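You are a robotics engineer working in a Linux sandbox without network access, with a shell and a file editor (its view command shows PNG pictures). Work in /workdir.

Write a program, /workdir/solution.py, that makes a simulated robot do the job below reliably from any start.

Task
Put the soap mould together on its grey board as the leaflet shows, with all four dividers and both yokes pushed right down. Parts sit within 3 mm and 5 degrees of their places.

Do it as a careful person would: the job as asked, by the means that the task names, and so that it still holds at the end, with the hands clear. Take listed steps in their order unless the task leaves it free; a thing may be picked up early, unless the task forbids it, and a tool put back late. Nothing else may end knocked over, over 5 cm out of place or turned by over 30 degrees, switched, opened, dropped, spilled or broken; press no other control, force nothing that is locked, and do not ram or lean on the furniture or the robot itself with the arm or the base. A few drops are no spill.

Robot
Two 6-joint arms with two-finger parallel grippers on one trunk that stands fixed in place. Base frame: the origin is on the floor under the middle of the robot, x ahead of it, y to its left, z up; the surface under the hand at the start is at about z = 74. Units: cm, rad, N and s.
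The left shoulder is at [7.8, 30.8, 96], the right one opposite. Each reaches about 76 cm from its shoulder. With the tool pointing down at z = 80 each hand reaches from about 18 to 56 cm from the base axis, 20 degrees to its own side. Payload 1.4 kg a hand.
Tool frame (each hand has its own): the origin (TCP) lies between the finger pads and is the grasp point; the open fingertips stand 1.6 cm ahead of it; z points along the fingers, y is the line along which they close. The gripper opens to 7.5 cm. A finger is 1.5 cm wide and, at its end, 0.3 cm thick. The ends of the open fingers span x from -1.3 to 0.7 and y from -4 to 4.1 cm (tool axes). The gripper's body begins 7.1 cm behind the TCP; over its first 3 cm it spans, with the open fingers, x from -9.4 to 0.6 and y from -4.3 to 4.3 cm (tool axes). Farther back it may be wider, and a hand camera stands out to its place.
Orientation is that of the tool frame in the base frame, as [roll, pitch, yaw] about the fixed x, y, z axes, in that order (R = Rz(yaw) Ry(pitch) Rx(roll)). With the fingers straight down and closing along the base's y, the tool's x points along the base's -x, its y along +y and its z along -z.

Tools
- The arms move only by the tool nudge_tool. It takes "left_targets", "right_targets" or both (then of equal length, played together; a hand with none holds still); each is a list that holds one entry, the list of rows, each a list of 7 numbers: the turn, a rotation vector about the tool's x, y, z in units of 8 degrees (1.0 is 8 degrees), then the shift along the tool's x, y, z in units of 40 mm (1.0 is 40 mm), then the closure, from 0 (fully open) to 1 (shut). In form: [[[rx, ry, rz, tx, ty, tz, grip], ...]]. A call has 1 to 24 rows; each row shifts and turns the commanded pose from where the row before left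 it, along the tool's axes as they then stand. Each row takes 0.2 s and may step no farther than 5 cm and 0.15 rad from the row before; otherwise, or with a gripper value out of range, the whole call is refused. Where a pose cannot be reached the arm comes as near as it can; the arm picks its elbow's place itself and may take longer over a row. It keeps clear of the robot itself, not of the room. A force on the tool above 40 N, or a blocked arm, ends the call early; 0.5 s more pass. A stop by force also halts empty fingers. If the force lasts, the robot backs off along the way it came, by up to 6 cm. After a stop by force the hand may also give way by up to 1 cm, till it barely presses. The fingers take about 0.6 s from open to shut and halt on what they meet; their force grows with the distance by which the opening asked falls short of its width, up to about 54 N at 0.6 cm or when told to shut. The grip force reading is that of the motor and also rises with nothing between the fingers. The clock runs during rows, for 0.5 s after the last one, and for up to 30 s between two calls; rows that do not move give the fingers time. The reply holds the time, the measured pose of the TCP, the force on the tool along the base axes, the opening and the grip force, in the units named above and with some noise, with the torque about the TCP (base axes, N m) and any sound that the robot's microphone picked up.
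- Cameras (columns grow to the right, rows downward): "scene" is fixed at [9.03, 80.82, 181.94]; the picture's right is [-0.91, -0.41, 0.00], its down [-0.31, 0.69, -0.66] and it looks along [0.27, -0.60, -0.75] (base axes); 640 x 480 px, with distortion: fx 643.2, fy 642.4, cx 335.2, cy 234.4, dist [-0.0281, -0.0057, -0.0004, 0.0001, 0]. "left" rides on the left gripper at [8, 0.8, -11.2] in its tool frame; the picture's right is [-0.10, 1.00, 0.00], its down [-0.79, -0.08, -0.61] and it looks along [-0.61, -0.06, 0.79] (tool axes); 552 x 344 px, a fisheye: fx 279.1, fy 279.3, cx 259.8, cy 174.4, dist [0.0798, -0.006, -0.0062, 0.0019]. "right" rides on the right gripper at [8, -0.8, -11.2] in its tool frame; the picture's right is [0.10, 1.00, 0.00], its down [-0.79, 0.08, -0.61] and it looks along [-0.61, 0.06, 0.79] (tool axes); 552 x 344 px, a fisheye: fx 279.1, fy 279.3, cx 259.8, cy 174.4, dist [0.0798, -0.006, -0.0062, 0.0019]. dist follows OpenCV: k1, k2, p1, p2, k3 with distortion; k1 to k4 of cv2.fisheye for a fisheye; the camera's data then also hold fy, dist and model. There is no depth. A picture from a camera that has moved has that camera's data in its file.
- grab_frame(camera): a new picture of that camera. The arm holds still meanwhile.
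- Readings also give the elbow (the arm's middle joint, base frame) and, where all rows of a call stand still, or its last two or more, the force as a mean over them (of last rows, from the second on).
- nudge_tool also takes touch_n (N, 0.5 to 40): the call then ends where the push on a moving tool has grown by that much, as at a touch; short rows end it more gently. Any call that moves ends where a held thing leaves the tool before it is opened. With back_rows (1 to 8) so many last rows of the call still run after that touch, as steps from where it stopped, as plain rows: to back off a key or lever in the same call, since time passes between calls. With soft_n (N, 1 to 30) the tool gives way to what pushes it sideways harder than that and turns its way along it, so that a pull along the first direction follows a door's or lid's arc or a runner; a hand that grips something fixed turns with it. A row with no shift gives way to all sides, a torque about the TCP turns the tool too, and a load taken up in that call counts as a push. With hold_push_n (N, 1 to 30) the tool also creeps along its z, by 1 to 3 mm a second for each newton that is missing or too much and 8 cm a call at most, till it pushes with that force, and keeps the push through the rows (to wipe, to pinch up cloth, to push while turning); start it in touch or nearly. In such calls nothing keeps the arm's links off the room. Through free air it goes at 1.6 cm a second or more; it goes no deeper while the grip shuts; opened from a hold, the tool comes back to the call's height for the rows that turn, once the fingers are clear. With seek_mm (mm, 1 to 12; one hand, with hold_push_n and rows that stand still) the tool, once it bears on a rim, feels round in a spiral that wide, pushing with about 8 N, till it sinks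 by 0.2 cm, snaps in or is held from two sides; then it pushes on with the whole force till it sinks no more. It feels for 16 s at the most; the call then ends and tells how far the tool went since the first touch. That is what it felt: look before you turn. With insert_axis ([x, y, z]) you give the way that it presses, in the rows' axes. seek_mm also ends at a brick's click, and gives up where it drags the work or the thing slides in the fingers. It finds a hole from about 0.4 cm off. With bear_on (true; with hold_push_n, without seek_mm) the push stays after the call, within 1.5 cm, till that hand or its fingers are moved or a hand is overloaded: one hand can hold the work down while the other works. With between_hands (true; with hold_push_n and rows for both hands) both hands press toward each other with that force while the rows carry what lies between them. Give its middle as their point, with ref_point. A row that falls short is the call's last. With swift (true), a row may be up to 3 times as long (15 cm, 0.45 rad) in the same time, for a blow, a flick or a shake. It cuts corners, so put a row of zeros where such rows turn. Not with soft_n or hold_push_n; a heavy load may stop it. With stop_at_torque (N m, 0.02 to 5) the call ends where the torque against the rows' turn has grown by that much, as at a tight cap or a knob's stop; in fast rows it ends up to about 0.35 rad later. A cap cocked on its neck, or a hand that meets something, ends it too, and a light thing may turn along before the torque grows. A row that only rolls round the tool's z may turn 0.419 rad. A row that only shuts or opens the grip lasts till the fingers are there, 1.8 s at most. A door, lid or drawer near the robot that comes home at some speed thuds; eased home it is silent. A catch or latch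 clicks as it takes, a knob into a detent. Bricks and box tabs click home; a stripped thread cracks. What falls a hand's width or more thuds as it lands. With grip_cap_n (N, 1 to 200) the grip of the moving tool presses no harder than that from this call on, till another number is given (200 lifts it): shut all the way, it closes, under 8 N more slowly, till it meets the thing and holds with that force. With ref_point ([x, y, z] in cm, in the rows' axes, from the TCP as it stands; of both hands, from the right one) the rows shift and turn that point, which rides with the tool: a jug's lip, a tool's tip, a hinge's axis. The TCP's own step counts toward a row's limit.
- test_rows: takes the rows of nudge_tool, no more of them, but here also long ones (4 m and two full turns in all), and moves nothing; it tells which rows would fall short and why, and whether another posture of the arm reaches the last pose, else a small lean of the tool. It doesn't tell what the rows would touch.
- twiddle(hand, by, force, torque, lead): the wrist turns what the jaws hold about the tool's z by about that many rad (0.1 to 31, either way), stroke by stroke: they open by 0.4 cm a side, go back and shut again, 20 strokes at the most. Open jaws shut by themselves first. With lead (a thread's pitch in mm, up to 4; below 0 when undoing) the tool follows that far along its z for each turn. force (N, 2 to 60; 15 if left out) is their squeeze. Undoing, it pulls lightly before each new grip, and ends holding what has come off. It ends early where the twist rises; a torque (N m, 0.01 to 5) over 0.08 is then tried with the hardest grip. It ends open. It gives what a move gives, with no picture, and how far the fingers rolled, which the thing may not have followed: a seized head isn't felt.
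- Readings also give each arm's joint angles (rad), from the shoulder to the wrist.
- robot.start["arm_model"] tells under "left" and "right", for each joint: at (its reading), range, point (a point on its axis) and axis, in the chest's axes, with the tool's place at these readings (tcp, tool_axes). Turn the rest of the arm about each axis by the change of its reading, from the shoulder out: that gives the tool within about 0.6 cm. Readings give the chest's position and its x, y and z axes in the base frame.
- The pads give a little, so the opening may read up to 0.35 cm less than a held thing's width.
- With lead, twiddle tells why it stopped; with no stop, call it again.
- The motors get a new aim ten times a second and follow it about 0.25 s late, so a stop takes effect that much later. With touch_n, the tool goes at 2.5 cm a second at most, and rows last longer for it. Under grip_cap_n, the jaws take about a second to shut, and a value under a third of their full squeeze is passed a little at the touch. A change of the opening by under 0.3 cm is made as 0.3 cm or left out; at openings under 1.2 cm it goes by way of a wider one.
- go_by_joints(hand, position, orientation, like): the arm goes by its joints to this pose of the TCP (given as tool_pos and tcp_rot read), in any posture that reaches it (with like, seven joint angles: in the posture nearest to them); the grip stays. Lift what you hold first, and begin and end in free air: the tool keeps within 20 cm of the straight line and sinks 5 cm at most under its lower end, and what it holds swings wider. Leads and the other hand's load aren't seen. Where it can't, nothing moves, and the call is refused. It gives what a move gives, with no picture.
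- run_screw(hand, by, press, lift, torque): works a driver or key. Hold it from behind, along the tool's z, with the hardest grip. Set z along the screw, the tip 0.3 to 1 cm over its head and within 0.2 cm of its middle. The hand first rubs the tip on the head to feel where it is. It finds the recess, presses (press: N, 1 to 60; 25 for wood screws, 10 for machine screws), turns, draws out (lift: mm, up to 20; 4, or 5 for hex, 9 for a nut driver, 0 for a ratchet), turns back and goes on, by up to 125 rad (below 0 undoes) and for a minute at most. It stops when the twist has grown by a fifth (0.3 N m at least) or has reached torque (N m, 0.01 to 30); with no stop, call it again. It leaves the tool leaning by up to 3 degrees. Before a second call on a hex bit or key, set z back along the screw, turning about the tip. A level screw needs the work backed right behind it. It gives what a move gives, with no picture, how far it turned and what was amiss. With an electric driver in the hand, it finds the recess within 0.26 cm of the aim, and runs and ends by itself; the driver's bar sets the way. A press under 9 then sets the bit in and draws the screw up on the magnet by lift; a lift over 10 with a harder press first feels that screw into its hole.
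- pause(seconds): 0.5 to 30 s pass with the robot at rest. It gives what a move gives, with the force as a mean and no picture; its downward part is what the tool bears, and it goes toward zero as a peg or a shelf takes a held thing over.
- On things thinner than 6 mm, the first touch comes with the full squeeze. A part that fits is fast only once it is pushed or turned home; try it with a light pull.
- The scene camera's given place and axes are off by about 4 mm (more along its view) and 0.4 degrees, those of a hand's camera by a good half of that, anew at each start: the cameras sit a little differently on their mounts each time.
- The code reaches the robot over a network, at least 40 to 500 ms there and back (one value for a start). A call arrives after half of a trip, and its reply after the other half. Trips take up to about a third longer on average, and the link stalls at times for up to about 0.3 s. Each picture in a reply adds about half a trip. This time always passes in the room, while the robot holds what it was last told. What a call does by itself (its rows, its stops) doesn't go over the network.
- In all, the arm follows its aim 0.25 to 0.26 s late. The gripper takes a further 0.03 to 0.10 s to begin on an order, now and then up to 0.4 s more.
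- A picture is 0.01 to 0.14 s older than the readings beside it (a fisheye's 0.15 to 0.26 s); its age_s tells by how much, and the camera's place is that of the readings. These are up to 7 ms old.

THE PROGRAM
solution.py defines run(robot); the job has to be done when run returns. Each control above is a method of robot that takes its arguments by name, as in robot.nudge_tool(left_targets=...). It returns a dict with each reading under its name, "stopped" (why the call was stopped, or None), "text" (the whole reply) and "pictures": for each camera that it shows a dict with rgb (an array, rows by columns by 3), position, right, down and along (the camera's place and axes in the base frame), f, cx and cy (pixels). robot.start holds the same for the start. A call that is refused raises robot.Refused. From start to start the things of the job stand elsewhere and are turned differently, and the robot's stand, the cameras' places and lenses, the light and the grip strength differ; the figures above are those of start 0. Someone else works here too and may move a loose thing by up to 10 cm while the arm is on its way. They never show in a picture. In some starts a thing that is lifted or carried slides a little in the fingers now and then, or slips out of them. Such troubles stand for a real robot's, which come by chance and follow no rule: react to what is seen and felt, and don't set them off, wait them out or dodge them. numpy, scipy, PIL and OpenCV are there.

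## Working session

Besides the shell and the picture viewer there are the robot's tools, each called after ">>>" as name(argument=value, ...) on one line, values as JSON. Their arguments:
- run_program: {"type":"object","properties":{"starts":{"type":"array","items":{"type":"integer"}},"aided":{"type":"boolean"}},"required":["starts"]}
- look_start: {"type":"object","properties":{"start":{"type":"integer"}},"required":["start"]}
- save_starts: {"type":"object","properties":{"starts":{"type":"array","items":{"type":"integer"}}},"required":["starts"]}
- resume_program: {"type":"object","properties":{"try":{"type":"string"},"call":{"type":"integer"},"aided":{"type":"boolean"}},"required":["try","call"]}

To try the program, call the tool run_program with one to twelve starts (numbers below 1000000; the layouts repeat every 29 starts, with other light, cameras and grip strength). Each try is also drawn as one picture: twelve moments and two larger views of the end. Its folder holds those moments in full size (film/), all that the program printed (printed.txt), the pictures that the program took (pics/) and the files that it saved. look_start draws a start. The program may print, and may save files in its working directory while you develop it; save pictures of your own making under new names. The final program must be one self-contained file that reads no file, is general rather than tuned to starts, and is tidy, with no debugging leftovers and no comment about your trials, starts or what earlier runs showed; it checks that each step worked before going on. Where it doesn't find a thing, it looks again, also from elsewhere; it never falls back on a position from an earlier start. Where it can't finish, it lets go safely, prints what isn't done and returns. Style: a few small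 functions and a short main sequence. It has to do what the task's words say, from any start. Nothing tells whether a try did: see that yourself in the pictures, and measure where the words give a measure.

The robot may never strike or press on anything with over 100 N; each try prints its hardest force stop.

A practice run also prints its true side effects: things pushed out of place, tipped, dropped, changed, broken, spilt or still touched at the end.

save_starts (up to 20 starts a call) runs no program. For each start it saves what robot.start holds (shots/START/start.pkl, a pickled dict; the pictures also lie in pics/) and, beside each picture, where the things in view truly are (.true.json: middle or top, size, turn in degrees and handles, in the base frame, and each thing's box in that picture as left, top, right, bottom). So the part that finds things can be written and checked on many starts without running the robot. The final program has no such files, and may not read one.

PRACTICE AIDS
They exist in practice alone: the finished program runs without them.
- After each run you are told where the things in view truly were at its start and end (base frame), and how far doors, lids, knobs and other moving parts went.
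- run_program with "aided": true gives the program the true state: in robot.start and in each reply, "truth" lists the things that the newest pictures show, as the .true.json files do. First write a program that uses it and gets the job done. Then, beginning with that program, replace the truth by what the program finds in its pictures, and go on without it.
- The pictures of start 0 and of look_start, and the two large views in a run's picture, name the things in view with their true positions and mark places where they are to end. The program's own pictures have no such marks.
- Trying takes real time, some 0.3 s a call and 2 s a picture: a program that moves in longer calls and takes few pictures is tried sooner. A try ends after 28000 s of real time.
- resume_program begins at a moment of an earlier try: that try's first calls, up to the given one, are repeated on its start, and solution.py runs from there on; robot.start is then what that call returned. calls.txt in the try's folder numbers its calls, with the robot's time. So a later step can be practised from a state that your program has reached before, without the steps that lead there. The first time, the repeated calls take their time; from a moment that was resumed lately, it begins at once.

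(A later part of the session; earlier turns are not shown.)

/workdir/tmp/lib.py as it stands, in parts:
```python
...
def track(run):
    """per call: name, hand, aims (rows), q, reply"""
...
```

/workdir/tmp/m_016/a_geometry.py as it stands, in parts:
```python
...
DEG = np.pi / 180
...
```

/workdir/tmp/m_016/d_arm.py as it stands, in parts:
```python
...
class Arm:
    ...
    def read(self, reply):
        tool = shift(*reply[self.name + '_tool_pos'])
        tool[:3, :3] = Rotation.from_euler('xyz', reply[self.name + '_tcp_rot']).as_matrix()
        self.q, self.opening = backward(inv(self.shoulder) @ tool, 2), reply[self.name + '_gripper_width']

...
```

```bash
cd /workdir; cat m/j_*.py m/k_*.py tmp/x6.py tmp/devlog.py
```

```text
# ---------------------------------------------------------------- picking up

IN_HAND = spread((.2, .05, .12), (.5, 1.5, .5))
CREEP = spread((.015, .003, .015), (.02, .4, .02))
SLID = spread((.25, .01, .5), (.1, 5, .1))
SLIDES = np.array([(0, 0, 0)] + list(product(np.arange(-4, 5) / 10, np.arange(-15, 4) / 10, np.arange(-20, 21) * .7 * DEG)))


def rate_slides(world, picture, part):
    """Ways in which the held part may have slid, and how much better each explains the picture than no slide."""
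    things, eye, own = world.board + world.parts, inv(picture.pose), part.own_pose()
    slides = np.c_[SLIDES[:, :2] @ own[:3, ::2].T, np.outer(SLIDES[:, 2], (0, 1, 0))]
    edges = Edges(picture, [(t.shape, eye @ t.pose()) for t in things], [things.index(part)])
    if edges.crisp.sum() < 4:
        return slides, np.zeros(len(slides))
    tensor = edge_tensor(cv2.GaussianBlur(picture.rgb, (0, 0), .8))
    tensor /= cv2.dilate(tensor[..., 0] + tensor[..., 1], np.ones((5, 5)))[..., None] + 8**2
    uv = picture.pixels(put(eye @ part.holder.tool() @ twist(slides) @ own, edges.points[edges.crisp]))
    (nx, ny), weight = edges.normal[edges.crisp].T, edges.weight[edges.crisp]
    crosswise = abs(ny) > .7
    weight /= np.where(crosswise, max(weight @ crosswise, 8), 2 * max(weight @ ~crosswise, 8))
    support = (sample(tensor, uv) * np.c_[nx * nx, ny * ny, 2 * nx * ny]).sum(-1) @ weight
    return slides, support - support[0] - .03 * length(slides / SLID)**2


def watch_load(world, arm, creep=CREEP):
    """Finds out how the part now sits in the fingers. A slide has to show against two backgrounds."""
    part, support = arm.load, 0
    part.loosen(creep)
    for other in world.parts:
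        other.loosen(SEATED / 3 * (other.seat is not None))
    for look_again in True, False:
        picture = arm.picture()
        world.learn(picture, 12)
        slides, rating = rate_slides(world, picture, part)
        support = support + rating
        note('  load', part.shown, round(part.match, 2), 'open', arm.opening, untwist(part.own_pose() @ inv(part.origin)) / spread(1, 1), round(rating.max(), 2))  # dev
        if support.max() < (.2 if look_again else .4):
            return
        if look_again:
            arm.rise(1.5)
    note('  SLID', slides[support.argmax()] / spread(1, 1))  # dev
    part.loosen(SLID)
    start = world.belief.x.copy()
    start[part.at] += slides[support.argmax()]
    world.learn(picture, 3, start=start)
    note('  load', part.shown, round(part.match, 2), 'open', arm.opening, untwist(part.own_pose() @ inv(part.origin)) / spread(1, 1))  # dev


def check_view(world, arm, sure=None):
    """Takes a picture with an empty hand, and forgets the parts that are not where they should be."""
    for part in world.parts:
        part.loosen(standing(part.shape) / (2 if part is sure else 10) if part.seat is None else SEATED / 2)
    world.learn(arm.picture(), 20)
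    gone = [p for p in world.parts if p.match < .2 and p.shown > 50 or p is sure and p.match < .4]
    for part in gone:
        note('  GONE', part.shape.name, part.shown, part.match)  # dev
        world.forget(part)
    if gone:
        raise Trouble(f'a {gone[0].shape.name} is not where it was')


def pick(world, move):
    part, arm = move.part, move.arm
    arm.gap = move.gap
    grip = part.pose() @ tipped(move.grasp, move.tip)
    call_up(world, arm, arm.joints(shift(0, 0, HOVER) @ grip))
    for _ in range(3):
        check_view(world, arm, part)
        note('  seen', part.shown, round(part.match, 2), untwist(inv(grip) @ part.pose() @ tipped(move.grasp, move.tip)) / spread(1, 1))  # dev
        grip = part.pose() @ tipped(move.grasp, move.tip)
        if length((arm.tool() - grip)[:2, 3]) < .4:
            break
        arm.glide(shift(0, 0, HOVER) @ grip)
    arm.glide(grip, free=False)
    note('  down', untwist(inv(grip) @ arm.tool()) / spread(1, 1))  # dev
    if (arm.tool() - grip)[Z, 3] < .8:
        arm.set_gap(0)
    if abs(arm.opening + .07 - 2 * part.shape.half_width) > .2:
        arm.set_gap(move.gap)
        arm.rise(HOVER)
        raise Trouble(f'the fingers did not get hold of the {part.shape.name}')
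    off = untwist(inv(grip) @ arm.tool()) * (1, 0, 1, 0, 1, 0)
    part.reset(inv(move.grasp @ twist(off)), IN_HAND, arm)
    arm.load, part.seat = part, None
    arm.rise(5.5)
    watch_load(world, arm)


# ---------------------------------------------------------------- putting in

SEATED = spread((.06, .06, .03), (.8, .2, .3))
LET_GO = spread((.1, .1, .25), (2, 1, .7))
SEARCH = [(0, 0), (0, 0), (0, 0), (0, .05), (0, -.05), (.08, 0), (-.08, 0), (0, .1), (0, -.1), (0, 0), (.17, 0), (-.17, 0)]


def feet(shape, pose):
    """Both ends of a part's lower edge."""
    return put(pose, np.outer((-1, 1), (shape.half_length, 0, 0)))


def level(pose):
    return flat(*pose[:2, 3], heading(pose), pose[Z, 3])


def misfit(part, goal):
    """How far each end of the part's lower edge is from the goal: along, across and up."""
    return (feet(part.shape, inv(level(goal)) @ part.pose()) - feet(part.shape, np.eye(4))).T


def place_of(world, move):
    """The move's goal, shifted and turned as the parts that take this one really sit."""
    shape = move.part.shape
    takers = [p for p in world.parts if p.shape is RECEIVERS[shape] and p.seat is not None]
    if not takers:
        return move.goal
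    ends = []
    for end in feet(shape, shift(0, 0, LEDGES[shape][0]) @ move.goal):
        taker = min(takers, key=lambda p: length(p.seat[:3, 3] - end))
        ends.append(put(taker.pose() @ inv(taker.seat), end[None])[0])
    (x, y, _), (dx, dy, _) = np.mean(ends, 0), ends[1] - ends[0]
    return flat(x, y, np.arctan2(dy, dx), move.goal[Z, 3])


def carry(arm, goal, *heights, **options):
    """Takes the load to these heights over the goal, one after the other."""
    arm.glide(*[shift(0, 0, height) @ goal @ inv(arm.load.own_pose()) for height in heights], pace=.3, **options)


def lined_up(part, goal, height):
    along, across, up = misfit(part, goal)
    return abs(along.mean()) < .08 and abs(across).max() < .05 and abs(up - height).max() < .25


def line_up(world, move, offset, height):
    """Brings the load over its place. Friction lets the joints land a little differently each time, so it comes
    down anew till the readings, and then a picture, show it in line."""
    for _ in range(3):
        goal = place_of(world, move) @ offset
        for _ in range(4):
            carry(move.arm, goal, height + .5, height)
            note('    miss', misfit(move.part, goal).ravel()[1:] * 10)  # dev
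            if lined_up(move.part, goal, height):
                break
        watch_load(world, move.arm)
        goal = place_of(world, move) @ offset
        note('    SEEN', misfit(move.part, goal).ravel()[1:] * 10)  # dev
        if lined_up(move.part, goal, height):
            break
    return goal


def sink(arm, goal, *heights):
    """Lowers the load step by step, till something holds it up."""
    for height in heights:
        carry(arm, goal, height, free=False)
        note('  sink', round(height, 2), misfit(arm.load, goal).ravel()[1:] * 10)  # dev
        if misfit(arm.load, goal)[Z].mean() > height + .38:
            break


def pass_ledge(world, move, ledge):
    part, arm = move.part, move.arm
    for along, across in SEARCH:
        goal = line_up(world, move, shift(along, across, 0), ledge + .45)
        sink(arm, goal, ledge - .65, ledge - 1.3)
        watch_load(world, arm, 3 * CREEP)
        note('  DIP', ledge, misfit(part, place_of(world, move)).ravel()[1:] * 10, along, across)  # dev
        if misfit(part, goal)[Z].max() < ledge - .68:
            return
        arm.rise(max(.3, ledge + .6 - misfit(part, goal)[Z].min()))
    raise Trouble(f'the {part.shape.name} does not go in')


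def let_go(world, arm, play, seat):
    part = arm.load
    pose = level(part.pose())
    arm.set_gap(2 * part.shape.half_width + play)
    if seat is None:
        part.reset(pose, LET_GO)
    else:
        part.reset(seat, LET_GO)
    arm.load, part.seat = None, seat
    arm.rise(HOVER)
    check_view(world, arm, part)
    for p in world.parts:  # dev
        if p.seat is not None: note('  LEFT', p.shape.name, p.shown, round(p.match, 2), untwist(inv(p.seat) @ p.pose()) / spread(.1, 1))  # dev


def insert(world, move):
    part, arm, ledges = move.part, move.arm, LEDGES[move.part.shape]
    travel(world, arm, arm.joints(shift(0, 0, ledges[0] + 1.7) @ move.goal @ inv(part.own_pose())))
    watch_load(world, arm)
    for ledge in ledges:
        if misfit(part, move.goal)[Z].max() > ledge - .68:
            pass_ledge(world, move, ledge)
    goal = place_of(world, move)
    sink(arm, goal, *np.arange(-.5, ledges[-1] - 1.3, 1.3)[::-1])
    watch_load(world, arm, 3 * CREEP)
    note('  DOWN', misfit(part, goal).ravel()[1:] * 10)  # dev
    let_go(world, arm, HOLDS[part.shape][2], move.seat)


def shelve(world, move):
    part, arm = move.part, move.arm
    travel(world, arm, arm.joints(shift(0, 0, 2) @ move.goal @ inv(part.own_pose())))
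    watch_load(world, arm)
    sink(arm, move.goal, .3, -.3)
    let_go(world, arm, 2, None)


def run(robot):
    world = World(robot)
    take_stock(world)
    troubles = 0
    while troubles < 5:
        move = None
        try:
            if missing(world):
                search(world)
            shapes = [shape for shape in SEATS if free_seats(world, shape)]
            if not shapes:
                break
            move = next_move(world, shapes[0])
            note(describe(move))  # dev
            pick(world, move)
            (shelve if move.seat is None else insert)(world, move)
        except Trouble as trouble:
            print(trouble); note('TROUBLE', trouble)
            troubles += 1 + 9 * ('not found' in str(trouble))
            if move:
                move.part.failures.append(move)
            for arm in world.arms:
                arm.read(robot.pause(seconds=.7))
                if arm.load and arm.opening < .15:
                    note('DROPPED', arm.load.pose()[:3, 3])
                    world.forget(arm.load)
                    arm.rise(3)
                    arm.set_gap(WIDE)
                elif arm.load:
                    return
    park(world, *world.arms)


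_notes = []


def note(*a):
    _notes.append('[%d] ' % len(_log.log) + ' '.join(str(v) for v in a))


def describe(m):
    g=m.grasp; lean=np.arcsin(abs(g[X,Z]))*np.sign(g[X,Z]*-g[X,X])/DEG; sh=m.part.shape
    return 'MOVE %s %s%.1f/%d%s%s%s%s c%.0f%s'%(sh.name,m.arm.name[0].upper(),sh.half_length-abs(g[X,3]),round(lean),' t%d'%round(m.tip/DEG) if m.tip else '',' shallow'*int(abs(sh.height-g[Z,3]-HOLDS[sh][1][0])/.6),' tight'*int(m.gap-2*sh.half_width-abs(m.tip/DEG)/25<1.5),' in%d'%round(-m.goal[Y,Z]/DEG) if m.goal[Y,Z] else '',m.cost,'*' if m.seat is None else '')


class _Log:
    def __init__(s, robot):
        s.robot, s.start, s.log, s.Refused = robot, robot.start, [], robot.Refused
    def __getattr__(s, name):
        def call(**k):
            r = getattr(s.robot, name)(**k)
            s.log.append((name, k, {a: ({c: {d: e for d, e in p.items() if d != 'rgb'} for c, p in b.items()} if a == 'pictures' else b) for a, b in r.items()}))
            if r.get('stopped') or 'out of reach' in r['text']: note('STOPPED', r.get('stopped'), r['text'][:300].replace('\n', ' '))
            return r
        return call


_run, _learn, _states = run, World.learn, []


def _learn2(w, picture, *a, **k):
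    before = w.belief.x.copy()
    r = _learn(w, picture, *a, **k)
    if len(w.parts) and w.heights.min() == 0:
        _states.append(dict(call=len(_log.log), arm=picture.arm.name, ok=r, x0=before, x=w.belief.x.copy(), sd=np.sqrt(np.diag(w.belief.P)), eye=picture.pose,
                            things=[(t.shape.name, t.pose(), t.shown, t.match, bool(t.holder), t.seat) for t in w.board + w.parts]))
    return r


World.learn = _learn2


def run(robot):
    import pickle, traceback, time
    global _log
    np.set_printoptions(precision=2, suppress=True, linewidth=170)
    _log = _Log(robot); t = time.process_time()
    try:
        _run(_log)
    except Exception:
        note(traceback.format_exc()); print(traceback.format_exc()[-200:])
    print('calls', len(_log.log), 'pictures', sum(c[0] == 'grab_frame' for c in _log.log), 'cpu', round(time.process_time() - t))
    pickle.dump((robot.start, _log.log), open('log.pkl', 'wb'))
    pickle.dump(_states, open('states.pkl', 'wb'))
    open('notes.txt', 'w').write('\n'.join(_notes) + '\n')
```

```bash
cd /workdir; for s in 32 38 42 55; do echo == $s; cat runs/020_start$s/notes.txt | cut -c1-200 | tail -22; done; echo; cat runs/020_start40/printed.txt; ls runs/020_start40; tail -5 runs/020_start40/calls.txt
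```

```text
== 32
[74]   load 70.0 0.91 open 1.56 [ 0.01  0.01 -0.05  0.13 -2.07  0.1 ] 0.0
[74]     SEEN [ 0.16  0.38 -0.82 16.89 16.35]
[75]     miss [ 1.93  2.59  2.48 12.45 14.67]
[76]     miss [ 0.47  0.09  0.17 15.24 15.52]
[78]   load 56.0 0.91 open 1.56 [ 0.02  0.01 -0.05  0.12 -2.2   0.09] 0.0
[78]     SEEN [ 0.27 -0.06  0.15 15.51 15.25]
[79]   sink 0.5 [-2.49 -2.14 -2.22 14.61 12.5 ]
[81]   load 69.0 0.97 open 1.56 [ 0.03  0.01 -0.06  0.1  -2.25  0.07] 0.0
[81]   DIP 1.15 [-2.3  -2.28 -2.08 15.37 12.92] 0 0
[83]     miss [ 1.67  1.66  0.76 12.64 13.44]
[84]     miss [-4.1  -5.31 -3.96 31.92 26.7 ]
[85]     miss [ 1.86  3.45  2.27 11.14 13.58]
[86]     miss [-2.46 -4.03 -2.51 22.89 20.41]
[88]   load 67.0 0.94 open 1.56 [ 0.04  0.01 -0.05  0.08 -2.48  0.06] 0.0
[88]     SEEN [-2.1  -3.36 -2.2  23.45 20.05]
[89]     miss [-0.08  1.91 -0.05 12.17 12.65]
[90]     miss [-0.64 -1.87 -0.99 15.23 14.87]
[91]     miss [-1.1   0.55 -0.45 14.4  14.06]
[92]     miss [-1.47 -3.16 -2.09 21.84 20.4 ]
[94]   load 70.0 0.96 open 1.56 [ 0.05  0.01 -0.05  0.06 -2.68  0.05] 0.0
[94]     SEEN [-0.86 -2.22 -1.42 21.85 19.7 ]
[94] TROUBLE the left arm does not reach
== 38
[54]     miss [ 1.3  -0.28  0.67 13.52 14.3 ]
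[55]     miss [ 0.09  1.18  0.18 15.89 16.33]
[57]   load 51.0 0.76 open 1.55 [-0.05  0.01 -0.06  0.28 -1.94  0.18] 0.0
[57]     SEEN [-0.18  1.06  0.38 16.55 15.95]
[58]     miss [ 0.52 -0.84  0.26 13.06 14.18]
[59]     miss [-2.13 -4.29 -3.83 27.88 24.8 ]
[60]     miss [ 0.08  0.13 -0.23 13.16 13.23]
[61]     miss [-0.04 -0.37  0.3  13.32 13.86]
[63]   load 66.0 0.64 open 1.55 [-0.05  0.   -0.06  0.31 -2.21  0.18] 0.0
[63]     SEEN [-0.1  -0.78 -0.16 14.4  13.8 ]
[64]     miss [ 0.13  1.37  1.01 15.87 16.72]
[65]     miss [ 0.82  0.66  1.05 14.89 15.37]
[66]     miss [-0.52  0.6   0.01 14.71 14.68]
[67]     miss [ 1.43  0.11  0.77 14.84 16.16]
[69]   load 57.0 0.32 open 1.55 [-0.04 -0.   -0.06  0.33 -2.44  0.17] 0.35
[72]   load 57.0 0.63 open 1.55 [-0.03 -0.   -0.06  0.31 -2.79  0.17] 0.0
[72]     SEEN [-1.01 -0.05  0.24 22.41 18.43]
[73]   sink 0.5 [-1.11 -0.55 -0.89  7.08  6.56]
[74]   sink -0.15 [ 0.36 -1.81 -1.3   7.54  6.23]
[76]   load 69.0 0.71 open 1.55 [-0.04 -0.   -0.05  0.3  -3.34  0.11] 0.0
[76]   DIP 1.15 [-0.75 -2.39 -1.56  9.57  5.01] 0 0
[77] TROUBLE the left arm does not reach
== 42
[86]     miss [-2.35 -5.29 -5.1  29.12 25.98]
[87]     miss [-2.45 -5.52 -5.58 28.77 25.67]
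[88]     miss [-2.69 -4.42 -4.22 27.75 25.68]
[89]     miss [-1.72 -3.41 -3.55 27.96 25.8 ]
[91]   load 95.0 0.36 open 1.56 [ 0.35 -0.01  0.07  0.03 -4.25 -0.01] 0.09
[91]     SEEN [-1.92 -3.42 -3.17 28.39 25.31]
[92]     miss [-2.53 -3.71 -3.89 28.99 25.89]
[93]     miss [-1.92 -3.11 -3.29 28.11 25.  ]
[94]     miss [-2.12 -3.21 -3.39 28.   24.9 ]
[95]     miss [-2.13 -3.36 -3.52 27.13 24.63]
[97]   load 94.0 0.47 open 1.56 [ 0.35 -0.01  0.05  0.04 -4.71 -0.01] 0.05
[97]     SEEN [-2.31 -3.15 -3.63 29.64 24.8 ]
[98]   sink 0.5 [-2.42 -3.25 -3.52 27.58 23.23]
[100]   load 94.0 0.41 open 1.56 [ 0.34 -0.01  0.04  0.06 -4.88 -0.  ] 0.04
[100]   DIP 1.15 [-2.48 -2.83 -3.02 28.99 23.49] 0 0
[102]     miss [-2.75 -3.76 -4.2  30.62 25.43]
[103]     miss [-2.56 -3.73 -3.92 30.77 25.54]
[104]     miss [-3.07 -4.8  -5.   29.91 25.25]
[105]     miss [-2.36 -4.11 -4.33 29.38 25.56]
[107]   load 100.0 0.43 open 1.56 [ 0.34 -0.01  0.05  0.06 -5.    0.01] 0.04
[107]     SEEN [-2.24 -4.09 -4.51 29.7  25.22]
[107] TROUBLE the left arm does not reach
== 55
[102]     SEEN [-0.67 -0.7  -0.43 18.5  16.98]
[103]     miss [-0.59 -0.76 -1.13 17.24 17.08]
[104]     miss [-0.74 -0.31 -0.04 17.49 15.98]
[106]   load 52.0 0.77 open 1.55 [ 0.15  0.02 -0.19 -0.27 -3.84 -0.  ] 0.04
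[106]     SEEN [-1.18 -0.63 -0.28 18.03 15.73]
[107]   sink 0.5 [ 0.97 -1.44 -1.23  3.56  5.15]
[108]   sink -0.15 [-0.53 -1.09 -1.15  2.69  2.88]
[110]   load 37.0 0.81 open 1.55 [ 0.14  0.02 -0.18 -0.28 -4.39  0.  ] 0.48
[113]   load 36.0 0.81 open 1.55 [ 0.14  0.02 -0.18 -0.29 -4.5  -0.01] 0.45
[113]   SLID [0.08 0.   0.21 0.   1.4  0.  ]
[113]   load 34.0 0.85 open 1.55 [ 0.15  0.02 -0.23 -0.3  -5.46 -0.04]
[113]   DIP 1.15 [-1.8  -3.47 -3.33 23.93 14.95] 0 0
[115]     miss [-1.17 -2.27 -0.02 13.75 12.77]
[116]     miss [-1.92 -1.42 -1.97 23.29 21.53]
[117]     miss [ 0.35  0.87  0.88 14.03 14.22]
[118]     miss [-0.45 -1.09 -0.97 13.82 13.25]
[120]   load 39.0 0.87 open 1.55 [ 0.15  0.02 -0.19 -0.31 -5.3  -0.05] 0.64
[123]   load 39.0 0.85 open 1.55 [ 0.14  0.02 -0.15 -0.32 -5.25 -0.07] 0.69
[123]   SLID [0.09 0.   0.11 0.   0.7  0.  ]
[123]   load 40.0 0.95 open 1.55 [ 0.15  0.01 -0.04 -0.35 -6.   -0.16]
[123]     SEEN [-0.69 -0.6  -0.77 21.1  17.96]
[123] TROUBLE the left arm does not reach

a end is not where it was
a end is not where it was
calls.txt
film
film.png
pics
printed.txt
solution.py
315 585.9 s pause
316 586.1 s grab_frame
317 590.1 s nudge_tool
318 591.4 s pause
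319 591.6 s grab_frame
```

```bash
cd /workdir; for s in 29 30 31 34 35 46 52; do echo == $s; grep -E "MOVE|GONE|TROUBLE|STOPPED|SLID|guess" runs/020_start$s/notes.txt | cut -c1-160; done; cat tmp/lib.py; cat tmp/t19.py
```

```text
== 29
[40] MOVE side L6.0/35 in5 c12
[81] MOVE side R9.0/15 t-10 c4
[96]   SLID [-0.05  0.   -0.19 -0.   -2.1  -0.  ]
[126]   GONE end 67.0 0.08955223880597014
[126] TROUBLE a end is not where it was
[138]   guess 12 end 0.0 [9.78 0.   1.4 ]
[138]   guess 6 end 0.0 [9.78 0.   1.4 ]
[138]   guess 3 end 0.0 [9.78 0.   1.4 ]
[138]   guess 12 end 0.09 [-9.77 -0.    1.41]
[138]   guess 6 end 0.09 [-9.77 -0.    1.42]
[138]   guess 3 end 0.07 [-9.77 -0.    1.42]
[173]   guess 12 end 0.13 [9.78 0.   1.35]
[173]   guess 6 end 0.16 [9.79 0.01 1.29]
[173]   guess 3 end 0.15 [9.8  0.02 1.28]
[173]   guess 12 end 0.04 [-9.77 -0.    1.41]
[173]   guess 6 end 0.04 [-9.77 -0.    1.4 ]
[173]   guess 3 end 0.05 [-9.77 -0.    1.39]
[173]   guess 12 end 0.93 [16.45 -4.57  0.  ]
[173]   guess 6 end 0.95 [16.44 -4.57  0.  ]
[173]   guess 3 end 0.95 [16.44 -4.57  0.  ]
[173] MOVE end R4.8/-5 t-10 shallow tight c22*
[177]   GONE end 167.0 0.04790419161676647
[177] TROUBLE a end is not where it was
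[189]   guess 12 end 0.0 [9.78 0.   1.4 ]
[189]   guess 6 end 0.0 [9.78 0.   1.4 ]
[189]   guess 3 end 0.0 [9.78 0.   1.4 ]
[189]   guess 12 end 0.04 [-9.77  0.    1.44]
[189]   guess 6 end 0.04 [-9.77  0.    1.44]
[189]   guess 3 end 0.04 [-9.77  0.    1.44]
[189]   guess 12 end 0.22 [-15.9   -6.67  -0.  ]
[189]   guess 6 end 0.21 [-15.91  -6.71  -0.  ]
[189]   guess 3 end 0.25 [-15.91  -6.73  -0.  ]
[224]   guess 12 end 0.17 [9.8  0.   1.31]
[224]   guess 6 end 0.16 [9.8  0.01 1.28]
[224]   guess 3 end 0.16 [9.79 0.   1.27]
[224]   guess 12 end 0.05 [-9.77  0.    1.42]
[224]   guess 6 end 0.05 [-9.76  0.    1.42]
[224]   guess 3 end 0.05 [-9.76  0.01  1.43]
[224]   guess 12 end 0.94 [27.48 -6.99 -0.  ]
[224]   guess 6 end 0.95 [27.47 -6.99 -0.  ]
[224]   guess 3 end 0.95 [27.46 -6.99 -0.  ]
[224] MOVE end R4.8/10 c1
[294] MOVE end R3.3/25 t-10 shallow shallow shallow tight c15
[345] MOVE long divider R5.6/15 c2
[379] MOVE cross divider R2.4/10 c1
[427] MOVE cross divider R2.4/15 c2
[482] MOVE cross divider R2.4/10 c2
[531] MOVE yoke L6.0/5 shallow c5
[574] MOVE yoke R6.0/5 c4
== 30
[43] MOVE side L6.0/35 in3 c11
[58]   SLID [0.  0.  0.  0.  2.8 0. ]
[129]   SLID [0.  0.  0.  0.  2.1 0. ]
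[207] MOVE side R9.0/20 c3
[214]   GONE end 55.0 0.0
[214] TROUBLE a end is not where it was
[226]   guess 12 end 0.0 [9.78 0.   1.4 ]
[226]   guess 6 end 0.0 [9.78 0.   1.4 ]
[226]   guess 3 end 0.0 [9.78 0.   1.4 ]
[226]   guess 12 end 0.09 [-9.78  0.    1.4 ]
[226]   guess 6 end 0.09 [-9.78  0.01  1.39]
[226]   guess 3 end 0.09 [-9.78  0.01  1.39]
[226]   guess 12 end 0.18 [-51.75  -9.99   0.  ]
[226]   guess 6 end 0.17 [-51.59 -10.    -0.  ]
[226]   guess 3 end 0.18 [-51.64 -10.    -0.  ]
[261]   guess 12 end 0.1 [9.78 0.01 1.27]
[261]   guess 6 end 0.11 [9.79 0.02 1.21]
[261]   guess 3 end 0.12 [9.78 0.   1.09]
[261]   guess 12 end 0.06 [-9.78  0.01  1.47]
[261]   guess 6 end 0.09 [-9.79  0.06  1.53]
[261]   guess 3 end 0.1 [-9.79  0.07  1.51]
[261]   guess 12 end 0.7 [ 19.81 -15.2   -0.  ]
[261]   guess 6 end 0.7 [ 19.78 -15.19  -0.  ]
[261]   guess 3 end 0.7 [ 19.77 -15.21  -0.  ]
[261] MOVE side R6.0/15 c4
[306] MOVE end R4.8/-5 t-20 c8
[331]   SLID [-0.03  0.    0.3   0.    2.8   0.  ]
[349]   GONE end 224.0 0.04017857142857143
[349] TROUBLE a end is not where it was
[361]   guess 12 end 0.08 [-9.77  0.    1.39]
[361]   guess 6 end 0.08 [-9.77  0.    1.39]
[361]   guess 3 end 0.08 [-9.76  0.    1.37]
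[396]   guess 12 end 0.04 [-9.77  0.    1.39]
[396]   guess 6 end 0.04 [-9.77 -0.    1.37]
[396]   guess 3 end 0.04 [-9.76 -0.    1.38]
[396]   guess 12 end 0.75 [33.56 -9.5  -0.  ]
[396]   guess 6 end 0.8 [33.56 -9.5  -0.  ]
[396]   guess 3 end 0.79 [33.56 -9.49 -0.  ]
[396] MOVE end R3.3/15 c2
[411]   SLID [ 0.07  0.   -0.12  0.    2.8   0.  ]
[434] MOVE long divider R5.6/5 c1
[475] MOVE cross divider R2.4/10 c1
[518] MOVE cross divider R2.4/10 c1
[569] MOVE cross divider R2.4/5 c1
[609] MOVE yoke L6.0/5 shallow c4
[663] MOVE yoke R6.0/5 shallow c4
== 31
[40] MOVE side L9.0/20 c3
[51]   SLID [-0.31 -0.    0.32  0.    2.8   0.  ]
[235] MOVE side L9.0/0 c1
[342] MOVE end L4.8/30 c5
[345]   GONE end 74.0 0.0
[345] TROUBLE a end is not where it was
[356]   guess 12 end 0.14 [9.77 0.   1.34]
[356]   guess 6 end 0.14 [9.77 0.   1.34]
[356]   guess 3 end 0.13 [ 9.78 -0.    1.34]
[356]   guess 12 end 0.03 [-9.79 -0.    1.44]
[356]   guess 6 end 0.02 [-9.8  -0.    1.45]
[356]   guess 3 end 0.02 [-9.8  -0.    1.44]
[391]   guess 12 end 0.09 [9.77 0.   1.26]
[391]   guess 6 end 0.08 [ 9.78 -0.01  1.26]
[391]   guess 3 end 0.08 [ 9.78 -0.    1.29]
[391]   guess 12 end 0.05 [-9.77  0.01  1.4 ]
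[391]   guess 6 end 0.05 [-9.78  0.01  1.33]
[391]   guess 3 end 0.04 [-9.79  0.01  1.32]
[391]   guess 12 end 0.98 [ 28.76 -14.51  -0.  ]
[391]   guess 6 end 0.98 [ 28.75 -14.51  -0.  ]
[391]   guess 3 end 0.98 [ 28.74 -14.51  -0.  ]
[391] MOVE end R4.8/5 c1
[435] MOVE end L4.8/5 c1
[439]   GONE end 114.0 0.0
[439] TROUBLE a end is not where it was
[450]   guess 12 end 0.15 [-9.81  0.    1.39]
[450]   guess 6 end 0.16 [-9.84 -0.    1.39]
[450]   guess 3 end 0.12 [-9.85 -0.01  1.37]
[485]   guess 12 end 0.06 [-9.81  0.    1.4 ]
[485]   guess 6 end 0.06 [-9.85 -0.01  1.32]
[485]   guess 3 end 0.06 [-9.85 -0.    1.33]
[485]   guess 12 end 0.87 [32.6  -7.31 -0.  ]
[485]   guess 6 end 0.96 [32.57 -7.3  -0.  ]
[485]   guess 3 end 0.95 [32.57 -7.3   0.  ]
[485] MOVE end R4.8/20 c3
[525] MOVE long divider R5.6/5 c1
[558] MOVE cross divider R2.4/5 c1
[625] MOVE cross divider R2.4/10 c1
[664] MOVE cross divider R2.4/5 c1
[697] MOVE yoke L6.0/0 shallow c4
[752] MOVE yoke R6.0/0 shallow c4
== 34
[40] MOVE side L6.0/35 in5 c12
[95] MOVE side L9.0/5 c1
[155] MOVE end L3.3/20 c15*
[158]   GONE end 110.0 0.00909090909090909
[158] TROUBLE a end is not where it was
[169]   guess 12 end 0.13 [ 9.79 -0.    1.49]
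[169]   guess 6 end 0.23 [ 9.81 -0.03  1.64]
[169]   guess 3 end 0.23 [ 9.81 -0.01  1.76]
[169]   guess 12 end 0.06 [-9.77 -0.    1.4 ]
[169]   guess 6 end 0.05 [-9.77 -0.    1.4 ]
[169]   guess 3 end 0.07 [-9.77 -0.    1.4 ]
[204]   guess 12 end 0.15 [ 9.79 -0.02  1.58]
[204]   guess 6 end 0.17 [ 9.81 -0.07  1.57]
[204]   guess 3 end 0.18 [ 9.81 -0.09  1.6 ]
[204]   guess 12 end 0.07 [-9.77 -0.01  1.45]
[204]   guess 6 end 0.07 [-9.76 -0.01  1.46]
[204]   guess 3 end 0.07 [-9.76 -0.01  1.45]
[204]   guess 12 end 0.99 [ 25.99 -15.43  -0.  ]
[204]   guess 6 end 0.99 [ 25.99 -15.44  -0.  ]
[204]   guess 3 end 0.99 [ 25.98 -15.45  -0.  ]
[204] MOVE end R4.8/5 c1
[251] MOVE end L4.8/10 c2
[255]   GONE end 185.0 0.005405405405405406
[255] TROUBLE a end is not where it was
[266]   guess 12 end 0.03 [-9.77  0.    1.43]
[266]   guess 6 end 0.03 [-9.75  0.    1.42]
[266]   guess 3 end 0.11 [-9.72  0.    1.41]
[301]   guess 12 end 0.04 [-9.77 -0.    1.43]
[301]   guess 6 end 0.04 [-9.76  0.    1.41]
[301]   guess 3 end 0.04 [-9.75 -0.    1.41]
[301]   guess 12 end 0.65 [21.8  -7.41  0.  ]
[301]   guess 6 end 0.91 [21.81 -7.37  0.  ]
[301]   guess 3 end 0.93 [21.83 -7.34  0.  ]
[301] MOVE end R3.3/20 c3
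[348] MOVE long divider R5.6/10 c2
[388] MOVE cross divider R2.4/10 c1
[439] MOVE cross divider R2.4/15 c2
[480] MOVE cross divider R2.4/10 c1
[522] MOVE yoke L6.0/10 shallow c4
[575]   GONE cross divider 127.0 0.1968503937007874
[575] TROUBLE a cross divider is not where it was
[587]   guess 12 cross divider 0.81 [4.46 0.02 2.24]
[587]   guess 6 cross divider 0.79 [4.43 0.01 2.26]
[587]   guess 3 cross divider 0.79 [4.41 0.   2.27]
[587] MOVE yoke R6.0/5 shallow c4
== 35
[42] MOVE side R9.0/10 c4
[74] MOVE side R9.0/0 c1
[85]   SLID [-0.1 -0.   0.   0.   0.   0. ]
[103] MOVE end R4.8/-10 c4
[106]   GONE end 63.0 0.0
[106] TROUBLE a end is not where it was
[117]   guess 12 end 0.0 [9.78 0.   1.4 ]
[117]   guess 6 end 0.0 [9.78 0.   1.4 ]
[117]   guess 3 end 0.0 [9.78 0.   1.4 ]
[117]   guess 12 end 0.09 [-9.79  0.    1.38]
[117]   guess 6 end 0.11 [-9.8   0.01  1.33]
[117]   guess 3 end 0.12 [-9.81  0.01  1.3 ]
[150]   guess 12 end 0.04 [ 9.77 -0.    1.38]
[150]   guess 6 end 0.06 [9.75 0.   1.36]
[150]   guess 3 end 0.05 [ 9.75 -0.    1.33]
[150]   guess 12 end 0.06 [-9.79  0.    1.41]
[150]   guess 6 end 0.07 [-9.8  -0.    1.36]
[150]   guess 3 end 0.07 [-9.81 -0.01  1.33]
[150]   guess 12 end 0.9 [38.21  0.88 -0.  ]
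[150]   guess 6 end 0.9 [38.21  0.88 -0.  ]
[150]   guess 3 end 0.9 [38.21  0.88 -0.  ]
[150] MOVE end R4.8/0 t-20 c4
[187]   GONE end 188.0 0.031914893617021274
[187] TROUBLE a end is not where it was
[198]   guess 12 end 0.06 [-9.77 -0.    1.39]
[198]   guess 6 end 0.06 [-9.77 -0.    1.39]
[198]   guess 3 end 0.06 [-9.76 -0.    1.38]
[231]   guess 12 end 0.04 [-9.78 -0.    1.35]
[231]   guess 6 end 0.07 [-9.79 -0.    1.31]
[231]   guess 3 end 0.06 [-9.79  0.    1.3 ]
[231]   guess 12 end 0.63 [30.62 -9.75 -0.  ]
[231]   guess 6 end 0.69 [30.62 -9.76 -0.  ]
[231]   guess 3 end 0.7 [30.63 -9.77 -0.  ]
[231] MOVE end R4.8/-10 t-10 tight c5
[262]   SLID [-0.05  0.    0.29  0.    2.1   0.  ]
[276] MOVE long divider R5.6/0 c1
[311] MOVE cross divider R1.7/0 c1
[360] MOVE cross divider R2.4/5 c1
[395] MOVE cross divider R1.7/0 c1
[446] MOVE yoke R5.0/25 t20 shallow c12
[497] MOVE yoke R6.0/0 shallow c4
[503] STOPPED stopped in row 9 (right hand): the held thing left the tool; the commanded pose is now the measured one t: 827.5 left_tool_pos: [24.73, 34.93, 101
[504] TROUBLE the right arm was stopped
[517]   guess 12 yoke 0.0 [12.2  0.   4.7]
[517]   guess 6 yoke 0.0 [12.2  0.   4.7]
[517]   guess 3 yoke 0.0 [12.2  0.   4.7]
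[517]   guess 12 yoke 0.96 [ -9.17 -15.98  -0.  ]
[517]   guess 6 yoke 0.96 [ -9.17 -15.98  -0.  ]
[517]   guess 3 yoke 0.97 [ -9.16 -15.99  -0.  ]
[517] MOVE yoke R6.0/0 shallow c4
== 46
[40] MOVE side L6.0/10 c3
[77] MOVE side L9.0/0 c1
[123] MOVE end L3.3/25 c4
[126]   GONE end 102.0 0.0196078431372549
[126]   GONE end 85.0 0.023529411764705882
[126] TROUBLE a end is not where it was
[137]   guess 12 end 0.21 [ 9.78 -0.01  1.37]
[137]   guess 6 end 0.21 [ 9.78 -0.    1.36]
[137]   guess 3 end 0.21 [ 9.79 -0.    1.37]
[137]   guess 12 end 0.04 [-9.78 -0.    1.41]
[137]   guess 6 end 0.04 [-9.78 -0.    1.42]
[137]   guess 3 end 0.04 [-9.78 -0.01  1.43]
[172]   guess 12 end 0.17 [9.79 0.   1.34]
[172]   guess 6 end 0.18 [9.78 0.01 1.28]
[172]   guess 3 end 0.17 [9.78 0.01 1.35]
[172]   guess 12 end 0.06 [-9.76 -0.    1.4 ]
[172]   guess 6 end 0.06 [-9.76 -0.    1.4 ]
[172]   guess 3 end 0.06 [-9.75 -0.    1.41]
[172]   guess 12 end 0.89 [ 24.45 -14.09  -0.  ]
[172]   guess 12 end 0.75 [32.41 -4.72 -0.  ]
[172]   guess 6 end 0.88 [ 24.45 -14.07  -0.  ]
[172]   guess 6 end 0.85 [32.41 -4.71 -0.  ]
[172]   guess 3 end 0.88 [ 24.44 -14.07  -0.  ]
[172]   guess 3 end 0.87 [32.43 -4.69  0.  ]
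[172] MOVE end R4.8/0 c1
[213] MOVE end R4.8/5 c12*
[224]   SLID [ 0.1   0.   -0.01  0.    0.    0.  ]
[234] MOVE end L4.8/5 c1
[266] MOVE long divider R5.6/0 c1
[305] MOVE cross divider R2.4/5 c1
[347] MOVE cross divider R2.4/10 c1
[406] MOVE cross divider R2.4/5 c1
[452] MOVE yoke L6.0/0 shallow c4
[498] MOVE yoke R6.0/0 shallow c4
[505]   GONE side 92.0 0.0
[505]   GONE side 88.0 0.07954545454545454
[505]   GONE long divider 162.0 0.030864197530864196
[505] TROUBLE a side is not where it was
[517]   guess 12 long divider 0.78 [0.03 0.07 2.29]
[517]   guess 6 long divider 0.95 [0.06 0.14 2.44]
[517]   guess 3 long divider 0.95 [0.07 0.14 2.41]
[517]   guess 12 side 0.88 [0.06 6.95 1.43]
[517]   guess 6 side 0.91 [0.08 6.98 1.41]
[517]   guess 3 side 0.91 [0.07 7.   1.41]
[517]   guess 12 side 0.94 [-0.02 -6.81  1.4 ]
[517]   guess 6 side 0.95 [-0.01 -6.81  1.4 ]
[517]   guess 3 side 0.94 [-0.02 -6.81  1.41]
[517] MOVE yoke R5.0/0 c6
== 52
[39] MOVE side R9.0/5 c1
[82] MOVE side R9.0/0 c1
[93]   SLID [-0.2 -0.   0.  -0.  -0.7 -0. ]
[124] MOVE end R4.8/5 t-10 c3
[170]   GONE end 161.0 0.0
[170] TROUBLE a end is not where it was
[181]   guess 12 end 0.06 [-9.76 -0.    1.33]
[181]   guess 6 end 0.1 [-9.75 -0.01  1.29]
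[181]   guess 3 end 0.12 [-9.75 -0.01  1.25]
[214]   guess 12 end 0.09 [-9.74  0.    1.41]
[214]   guess 6 end 0.1 [-9.74  0.    1.4 ]
[214]   guess 3 end 0.1 [-9.74 -0.    1.39]
[214]   guess 12 end 0.99 [25.25 -6.09 -0.  ]
[214]   guess 6 end 0.99 [25.25 -6.07 -0.  ]
[214]   guess 3 end 0.99 [25.23 -6.06  0.  ]
[214] MOVE end R4.8/0 c1
[247] MOVE long divider R5.6/0 c1
[277] MOVE cross divider R1.7/0 c1
[334] MOVE cross divider R1.7/0 c1
[390] MOVE cross divider R2.4/5 c1
[430] MOVE yoke R6.0/35 shallow c9
[472] MOVE yoke R6.0/0 shallow c4
import glob,pickle,sys,time,json
for f in sorted(glob.glob('/workdir/m/[a-y]_*.py')): exec(compile(open(f).read(),f,'exec'))
np.set_printoptions(precision=2,suppress=True,linewidth=190)
TRUTH=pickle.load(open('/workdir/tmp/truth.pkl','rb'))
def true_board(s):
    L=[t for t in TRUTH[s%29] if t['name']=='long divider'][0]
    return flat(*L['centre'][:2],L['yaw']*DEG,74)@flat(-6.5,21.4,-90*DEG)
def draw(pic,things,sc=2,poses=None):
    o=cv2.resize(np.clip(255*(pic.rgb[...,::-1]/255.)**.7,0,255).astype(np.uint8),None,fx=sc,fy=sc,interpolation=cv2.INTER_CUBIC)
    scene=[(t.shape,inv(pic.pose)@t.pose()) for t in things] if poses is None else poses
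    e=Edges(pic,scene,range(len(scene))); off,w=e.find(pic,2)
    for u,c,ww,f in zip((e.uv+.5)*sc-.5,e.crisp,w,off): cv2.circle(o,tuple(u.round().astype(int)),0,(0,255,0) if ww>0 and abs(f)<.8 else (0,0,255) if c else (255,0,255),-1)
    return o
def mont(ims,cols,f='/workdir/tmp/a.png'):
    ims=list(ims)
    while len(ims)%cols: ims.append(ims[0]*0)
    cv2.imwrite(f,np.vstack([np.hstack(ims[i:i+cols]) for i in range(0,len(ims),cols)]))
def shots_of(run):
    d=glob.glob(f'/workdir/runs/{run}')[0]; st,L=pickle.load(open(d+'/log.pkl','rb')); fs=[f for f in sorted(glob.glob(d+'/pics/*.png'),key=lambda f:int(f.split('/')[-1].split('_')[0])) if '/000_' not in f]
    out=[]; last=st
    for n,k,r in L:
        if n=='grab_frame':
            f=fs[len(out)]; r['pictures'][k['camera']]['rgb']=cv2.imread(f)[...,::-1].copy(); out.append((k['camera'],last,r,f))
        elif 'right_tool_pos' in r: last=r
    return st,out,L
def replay_survey(run,n=99):
    st,S,L=shots_of(run)
    class R: start=st
    w=World(R); P=[]; seen=set()
    for h,last,r,f in S[:n]:
        a=[a for a in w.arms if a.name==h][0]; a.read(last); p=Picture(r['pictures'][h],a); p.shot=r['pictures'][h]
        if h not in seen:
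            ok=w.find_board(p,not seen); seen.add(h)
        else: ok=w.learn(p,20,.01)
        p.ok=ok; p.stat=[(int(t.shown),round(float(t.match),2)) for t in w.board]; P.append(p)
    return w,P
KIND={'mould side':(SIDE,180),'mould end':(END,90),'yoke':(YOKE,90),'long divider':(LONG,0),'cross divider':(CROSS,90)}
def true_parts(s,truth=None):
    B=inv(true_board(s)); return [(KIND[t['name']][0],B@flat(*t['centre'][:2],(t['yaw']+KIND[t['name']][1])*DEG,t['foot_top_z'][0])) for t in truth or TRUTH[s%29] if t['name'] in KIND]
def reading(st,r,h):
    T=shift(*r[h+'_tool_pos']); T[:3,:3]=Rotation.from_euler('xyz',r[h+'_tcp_rot']).as_matrix()
    return inv(shift(*np.add(SHOULDERS[h],st['chest position'])))@T
def track(run):
    """per call: name, hand, aims (rows), q, reply"""
    st,L=pickle.load(open(glob.glob(f'/workdir/runs/{run}')[0]+'/log.pkl','rb')); A={h:reading(st,st,h) for h in SHOULDERS}; out=[]; last=None
    for i,(n,k,r) in enumerate(L):
        if n=='nudge_tool':
            h=[h for h in SHOULDERS if h+'_targets' in k][0]; aims=[A[h]]
            for row in k[h+'_targets'][0]: aims.append(aims[-1]@twist(np.r_[np.array(row[3:6])*4,np.array(row[:3])*8*DEG]))
            A[h]=aims[-1]; last=h,backward(np.array(aims))
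        elif n=='go_by_joints':
            h=k['hand']; A[h]=reading(st,{h+'_tool_pos':k['position'],h+'_tcp_rot':k['orientation']},h); last=h,backward(np.array([A[h]]*2))
        elif n!='pause' or last is None: continue
        out.append((i+1,n,last[0],last[1],backward(reading(st,r,last[0])),r))
    return out
def jac(q):
    T=forward(q); D=forward(q+1e-6*np.eye(6)); return np.c_[(D[:,:3,3]-T[:3,3])/100,Rotation.from_matrix(D[:,:3,:3]@T[:3,:3].T).as_rotvec()].T/1e-6
SHAPES={s.name:s for s in (BOARD,PLATE,SIDE,END,LONG,CROSS,YOKE)}
def states_of(run):
    """(state, picture) for each learn after the survey"""
    st,S,L=shots_of(run); d=glob.glob(f'/workdir/runs/{run}')[0]
    class R: start=st
    w=World(R); calls=[i+1 for i,c in enumerate(L) if c[0]=='grab_frame']
    for s in pickle.load(open(d+'/states.pkl','rb')):
        if s['call'] not in calls: continue
        h,last,r,f=S[calls.index(s['call'])]; a=[a for a in w.arms if a.name==h][0]; a.read(last)
        def pic(r=r,a=a,h=h,s=s,last=last):
            a.read(last); p=Picture(r['pictures'][h],a); p.pose=s['eye']; return p
        s['truth']=r.get('truth'); s['scene']=[(SHAPES[t[0]],inv(s['eye'])@t[1]) for t in s['things']]
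        yield s,pic
exec(open('/workdir/tmp/lib.py').read())
run=sys.argv[1]; calls=list(map(int,sys.argv[2].split(','))); ims=[]
for s,pic in states_of(run):
    if s['call'] in calls:
        o=draw(pic(),None,2,s['scene'])[:620,200:900].copy(); cv2.putText(o,str(s['call']),(5,25),0,.8,(255,255,255),2); ims.append(o)
mont(ims,2)
```

```bash
cd /workdir; cat > tmp/t30.py <<'E'
exec(open('/workdir/tmp/lib.py').read())
run=sys.argv[1]; a,b=map(int,sys.argv[2:4])
for i,n,h,aims,q,r in track(run):
    if a<=i<=b and n!='pause':
        print(i,h[0],len(aims)-1,'aim',aims[-1]/DEG,'miss',(q-aims[-1])/DEG,'F',r[h+'_ft_force'],'pos',r[h+'_tool_pos'], 'elb',r[h+'_joint angles'][3])
E
python3 tmp/t30.py 020_start32 50 95; grep MOVE runs/020_start{32,38,42,55}/notes.txt
```

```text
52 l 7 aim [-39.54  71.03  32.91  69.2   -7.97 -48.98] miss [ 0.21  0.28 -0.21  0.63  0.4   0.19] F [2.9, -1.5, -1.4] pos [46.88, -2.08, 79.87] elb 0.574
53 l 8 aim [-39.61  69.84  33.13  69.04  -8.05 -48.67] miss [0.1  0.83 0.53 0.09 0.43 0.  ] F [2.8, -1.7, -1.0] pos [46.81, -2.26, 80.0] elb 0.583
54 l 7 aim [-39.34  69.88  32.91  69.19  -8.13 -48.92] miss [ 0.08  0.11  0.39  0.62  0.45 -0.  ] F [0.3, -0.6, -0.8] pos [47.0, -2.13, 80.76] elb 0.578
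55 l 5 aim [-39.66  70.96  32.77  69.1   -8.17 -48.45] miss [ 0.18  0.06 -0.51  0.85  0.52 -0.33] F [-0.7, 0.9, -0.1] pos [46.95, -2.34, 80.31] elb 0.56
58 l 5 aim [-39.65  70.06  35.09  66.69  -7.53 -48.48] miss [ 0.15  0.82  0.13  0.18 -0.04 -0.2 ] F [3.7, -2.9, 0.1] pos [47.0, -2.38, 79.13] elb 0.616
59 l 4 aim [-39.62  71.89  36.02  65.49  -7.76 -49.01] miss [ 0.25 -1.57  1.03 -0.11 -0.14  0.13] F [6.8, -6.3, 3.3] pos [47.01, -2.36, 78.82] elb 0.642
62 l 3 aim [-39.41  68.85  32.74  69.42  -8.   -48.97] miss [ 0.14  0.93  1.97 -0.86  0.13  0.11] F [-5.2, 5.3, -1.4] pos [46.94, -2.17, 80.31] elb 0.6
63 l 6 aim [-39.89  71.29  30.59  70.38  -7.12 -48.51] miss [ 0.18  1.07 -0.96  1.11 -0.21 -0.14] F [6.4, -4.1, -0.5] pos [46.93, -2.48, 80.3] elb 0.525
64 l 6 aim [-39.61  70.71  31.04  70.05  -7.1  -48.96] miss [ 0.04  0.92  1.02 -0.01 -0.15  0.2 ] F [7.6, -6.0, -2.4] pos [46.88, -2.23, 79.87] elb 0.569
65 l 7 aim [-39.82  71.11  30.6   70.36  -7.25 -48.78] miss [ 0.18  1.11  0.67 -0.13  0.01  0.09] F [5.1, -3.9, -1.5] pos [46.9, -2.34, 79.7] elb 0.546
66 l 8 aim [-39.73  70.6   30.53  70.55  -7.3  -48.95] miss [ 0.1   1.15  0.11  0.41  0.08 -0.05] F [4.2, -2.7, -1.3] pos [47.0, -2.38, 80.4] elb 0.534
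69 l 6 aim [-39.91  71.85  27.83  72.25  -6.82 -48.31] miss [ 0.21  0.41  0.21  0.19 -0.16 -0.08] F [-3.4, 4.1, -1.2] pos [47.18, -2.57, 81.1] elb 0.478
70 l 6 aim [-39.83  72.19  27.93  72.26  -6.99 -48.87] miss [ 0.18  2.06 -0.85  0.49 -0.11  0.08] F [5.7, -4.2, -3.0] pos [47.0, -2.37, 79.76] elb 0.487
71 l 8 aim [-39.91  71.78  28.35  72.13  -6.77 -48.35] miss [ 0.19  1.51  0.43  0.17 -0.05  0.11] F [1.9, -1.1, -1.8] pos [46.79, -2.21, 79.87] elb 0.503
72 l 7 aim [-39.82  71.71  28.16  72.19  -7.35 -48.97] miss [ 0.2   1.96 -1.11  1.02  0.31  0.05] F [3.9, -4.6, -1.7] pos [47.02, -2.32, 80.29] elb 0.483
75 l 6 aim [-39.94  72.09  27.34  72.6   -6.76 -48.36] miss [ 0.21  1.48  0.53  0.58 -0.11 -0.24] F [0.6, 0.1, -1.5] pos [46.74, -2.18, 80.03] elb 0.48
76 l 7 aim [-39.79  72.14  27.04  72.59  -7.17 -48.56] miss [ 0.15  1.9  -0.48  0.95  0.17 -0.07] F [2.7, -2.6, -1.3] pos [46.96, -2.3, 80.18] elb 0.45
79 l 5 aim [-40.12  72.2   29.33  70.27  -6.43 -48.45] miss [ 0.31  1.26 -1.13  1.34 -0.33 -0.08] F [-0.1, 1.3, -0.7] pos [47.15, -2.57, 79.98] elb 0.489
82 l 2 aim [-40.03  73.89  25.38  73.42  -6.59 -48.52] miss [ 0.24 -0.22  0.3  -0.3  -0.23 -0.04] F [-3.9, 3.0, -0.6] pos [47.39, -2.77, 80.9] elb 0.456
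83 l 7 aim [-39.86  72.74  26.21  73.18  -6.72 -48.83] miss [ 0.17  0.88  1.75 -0.4  -0.08 -0.06] F [5.1, -4.4, -1.4] pos [46.89, -2.21, 79.94] elb 0.482
84 l 7 aim [-40.    73.05  25.79  73.59  -6.78 -48.29] miss [ 0.29  0.8  -1.78  1.08 -0.09 -0.07] F [-5.9, 5.5, 0.5] pos [47.36, -2.69, 81.47] elb 0.424
85 l 8 aim [-40.    73.27  26.17  73.3   -6.59 -48.86] miss [ 0.21  1.42 -0.25  0.98 -0.21  0.01] F [0.7, -0.6, -1.9] pos [46.75, -2.21, 79.9] elb 0.456
86 l 7 aim [-39.88  73.13  26.14  73.14  -6.74 -48.32] miss [ 0.16  2.12 -3.31  2.11 -0.08 -0.03] F [1.0, -0.2, -1.5] pos [47.25, -2.57, 80.75] elb 0.407
89 l 6 aim [-40.14  73.95  24.16  74.05  -6.36 -48.78] miss [ 0.23  1.07  1.12 -0.09 -0.19 -0.06] F [6.7, -5.3, -2.2] pos [46.96, -2.43, 79.89] elb 0.445
90 l 7 aim [-39.84  74.18  23.76  74.45  -6.79 -48.19] miss [ 0.06  2.46 -2.32  1.53  0.19 -0.18] F [2.7, -0.8, -1.3] pos [47.14, -2.47, 80.14] elb 0.365
91 l 7 aim [-40.01  73.76  24.19  74.14  -6.73 -48.71] miss [0.08 1.41 0.4  0.09 0.18 0.1 ] F [0.5, -0.6, -1.4] pos [47.02, -2.52, 80.06] elb 0.438
92 l 7 aim [-39.8   73.93  23.78  74.54  -6.87 -48.26] miss [ 0.05  3.28 -4.85  3.    0.28 -0.08] F [2.4, -1.2, -1.7] pos [47.24, -2.53, 80.73] elb 0.34
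runs/020_start32/notes.txt:[40] MOVE side L9.0/10 c3
runs/020_start38/notes.txt:[40] MOVE side L9.0/15 c4
runs/020_start42/notes.txt:[43] MOVE side L6.0/30 tight in7 c16
runs/020_start55/notes.txt:[40] MOVE side L9.0/0 c1
```

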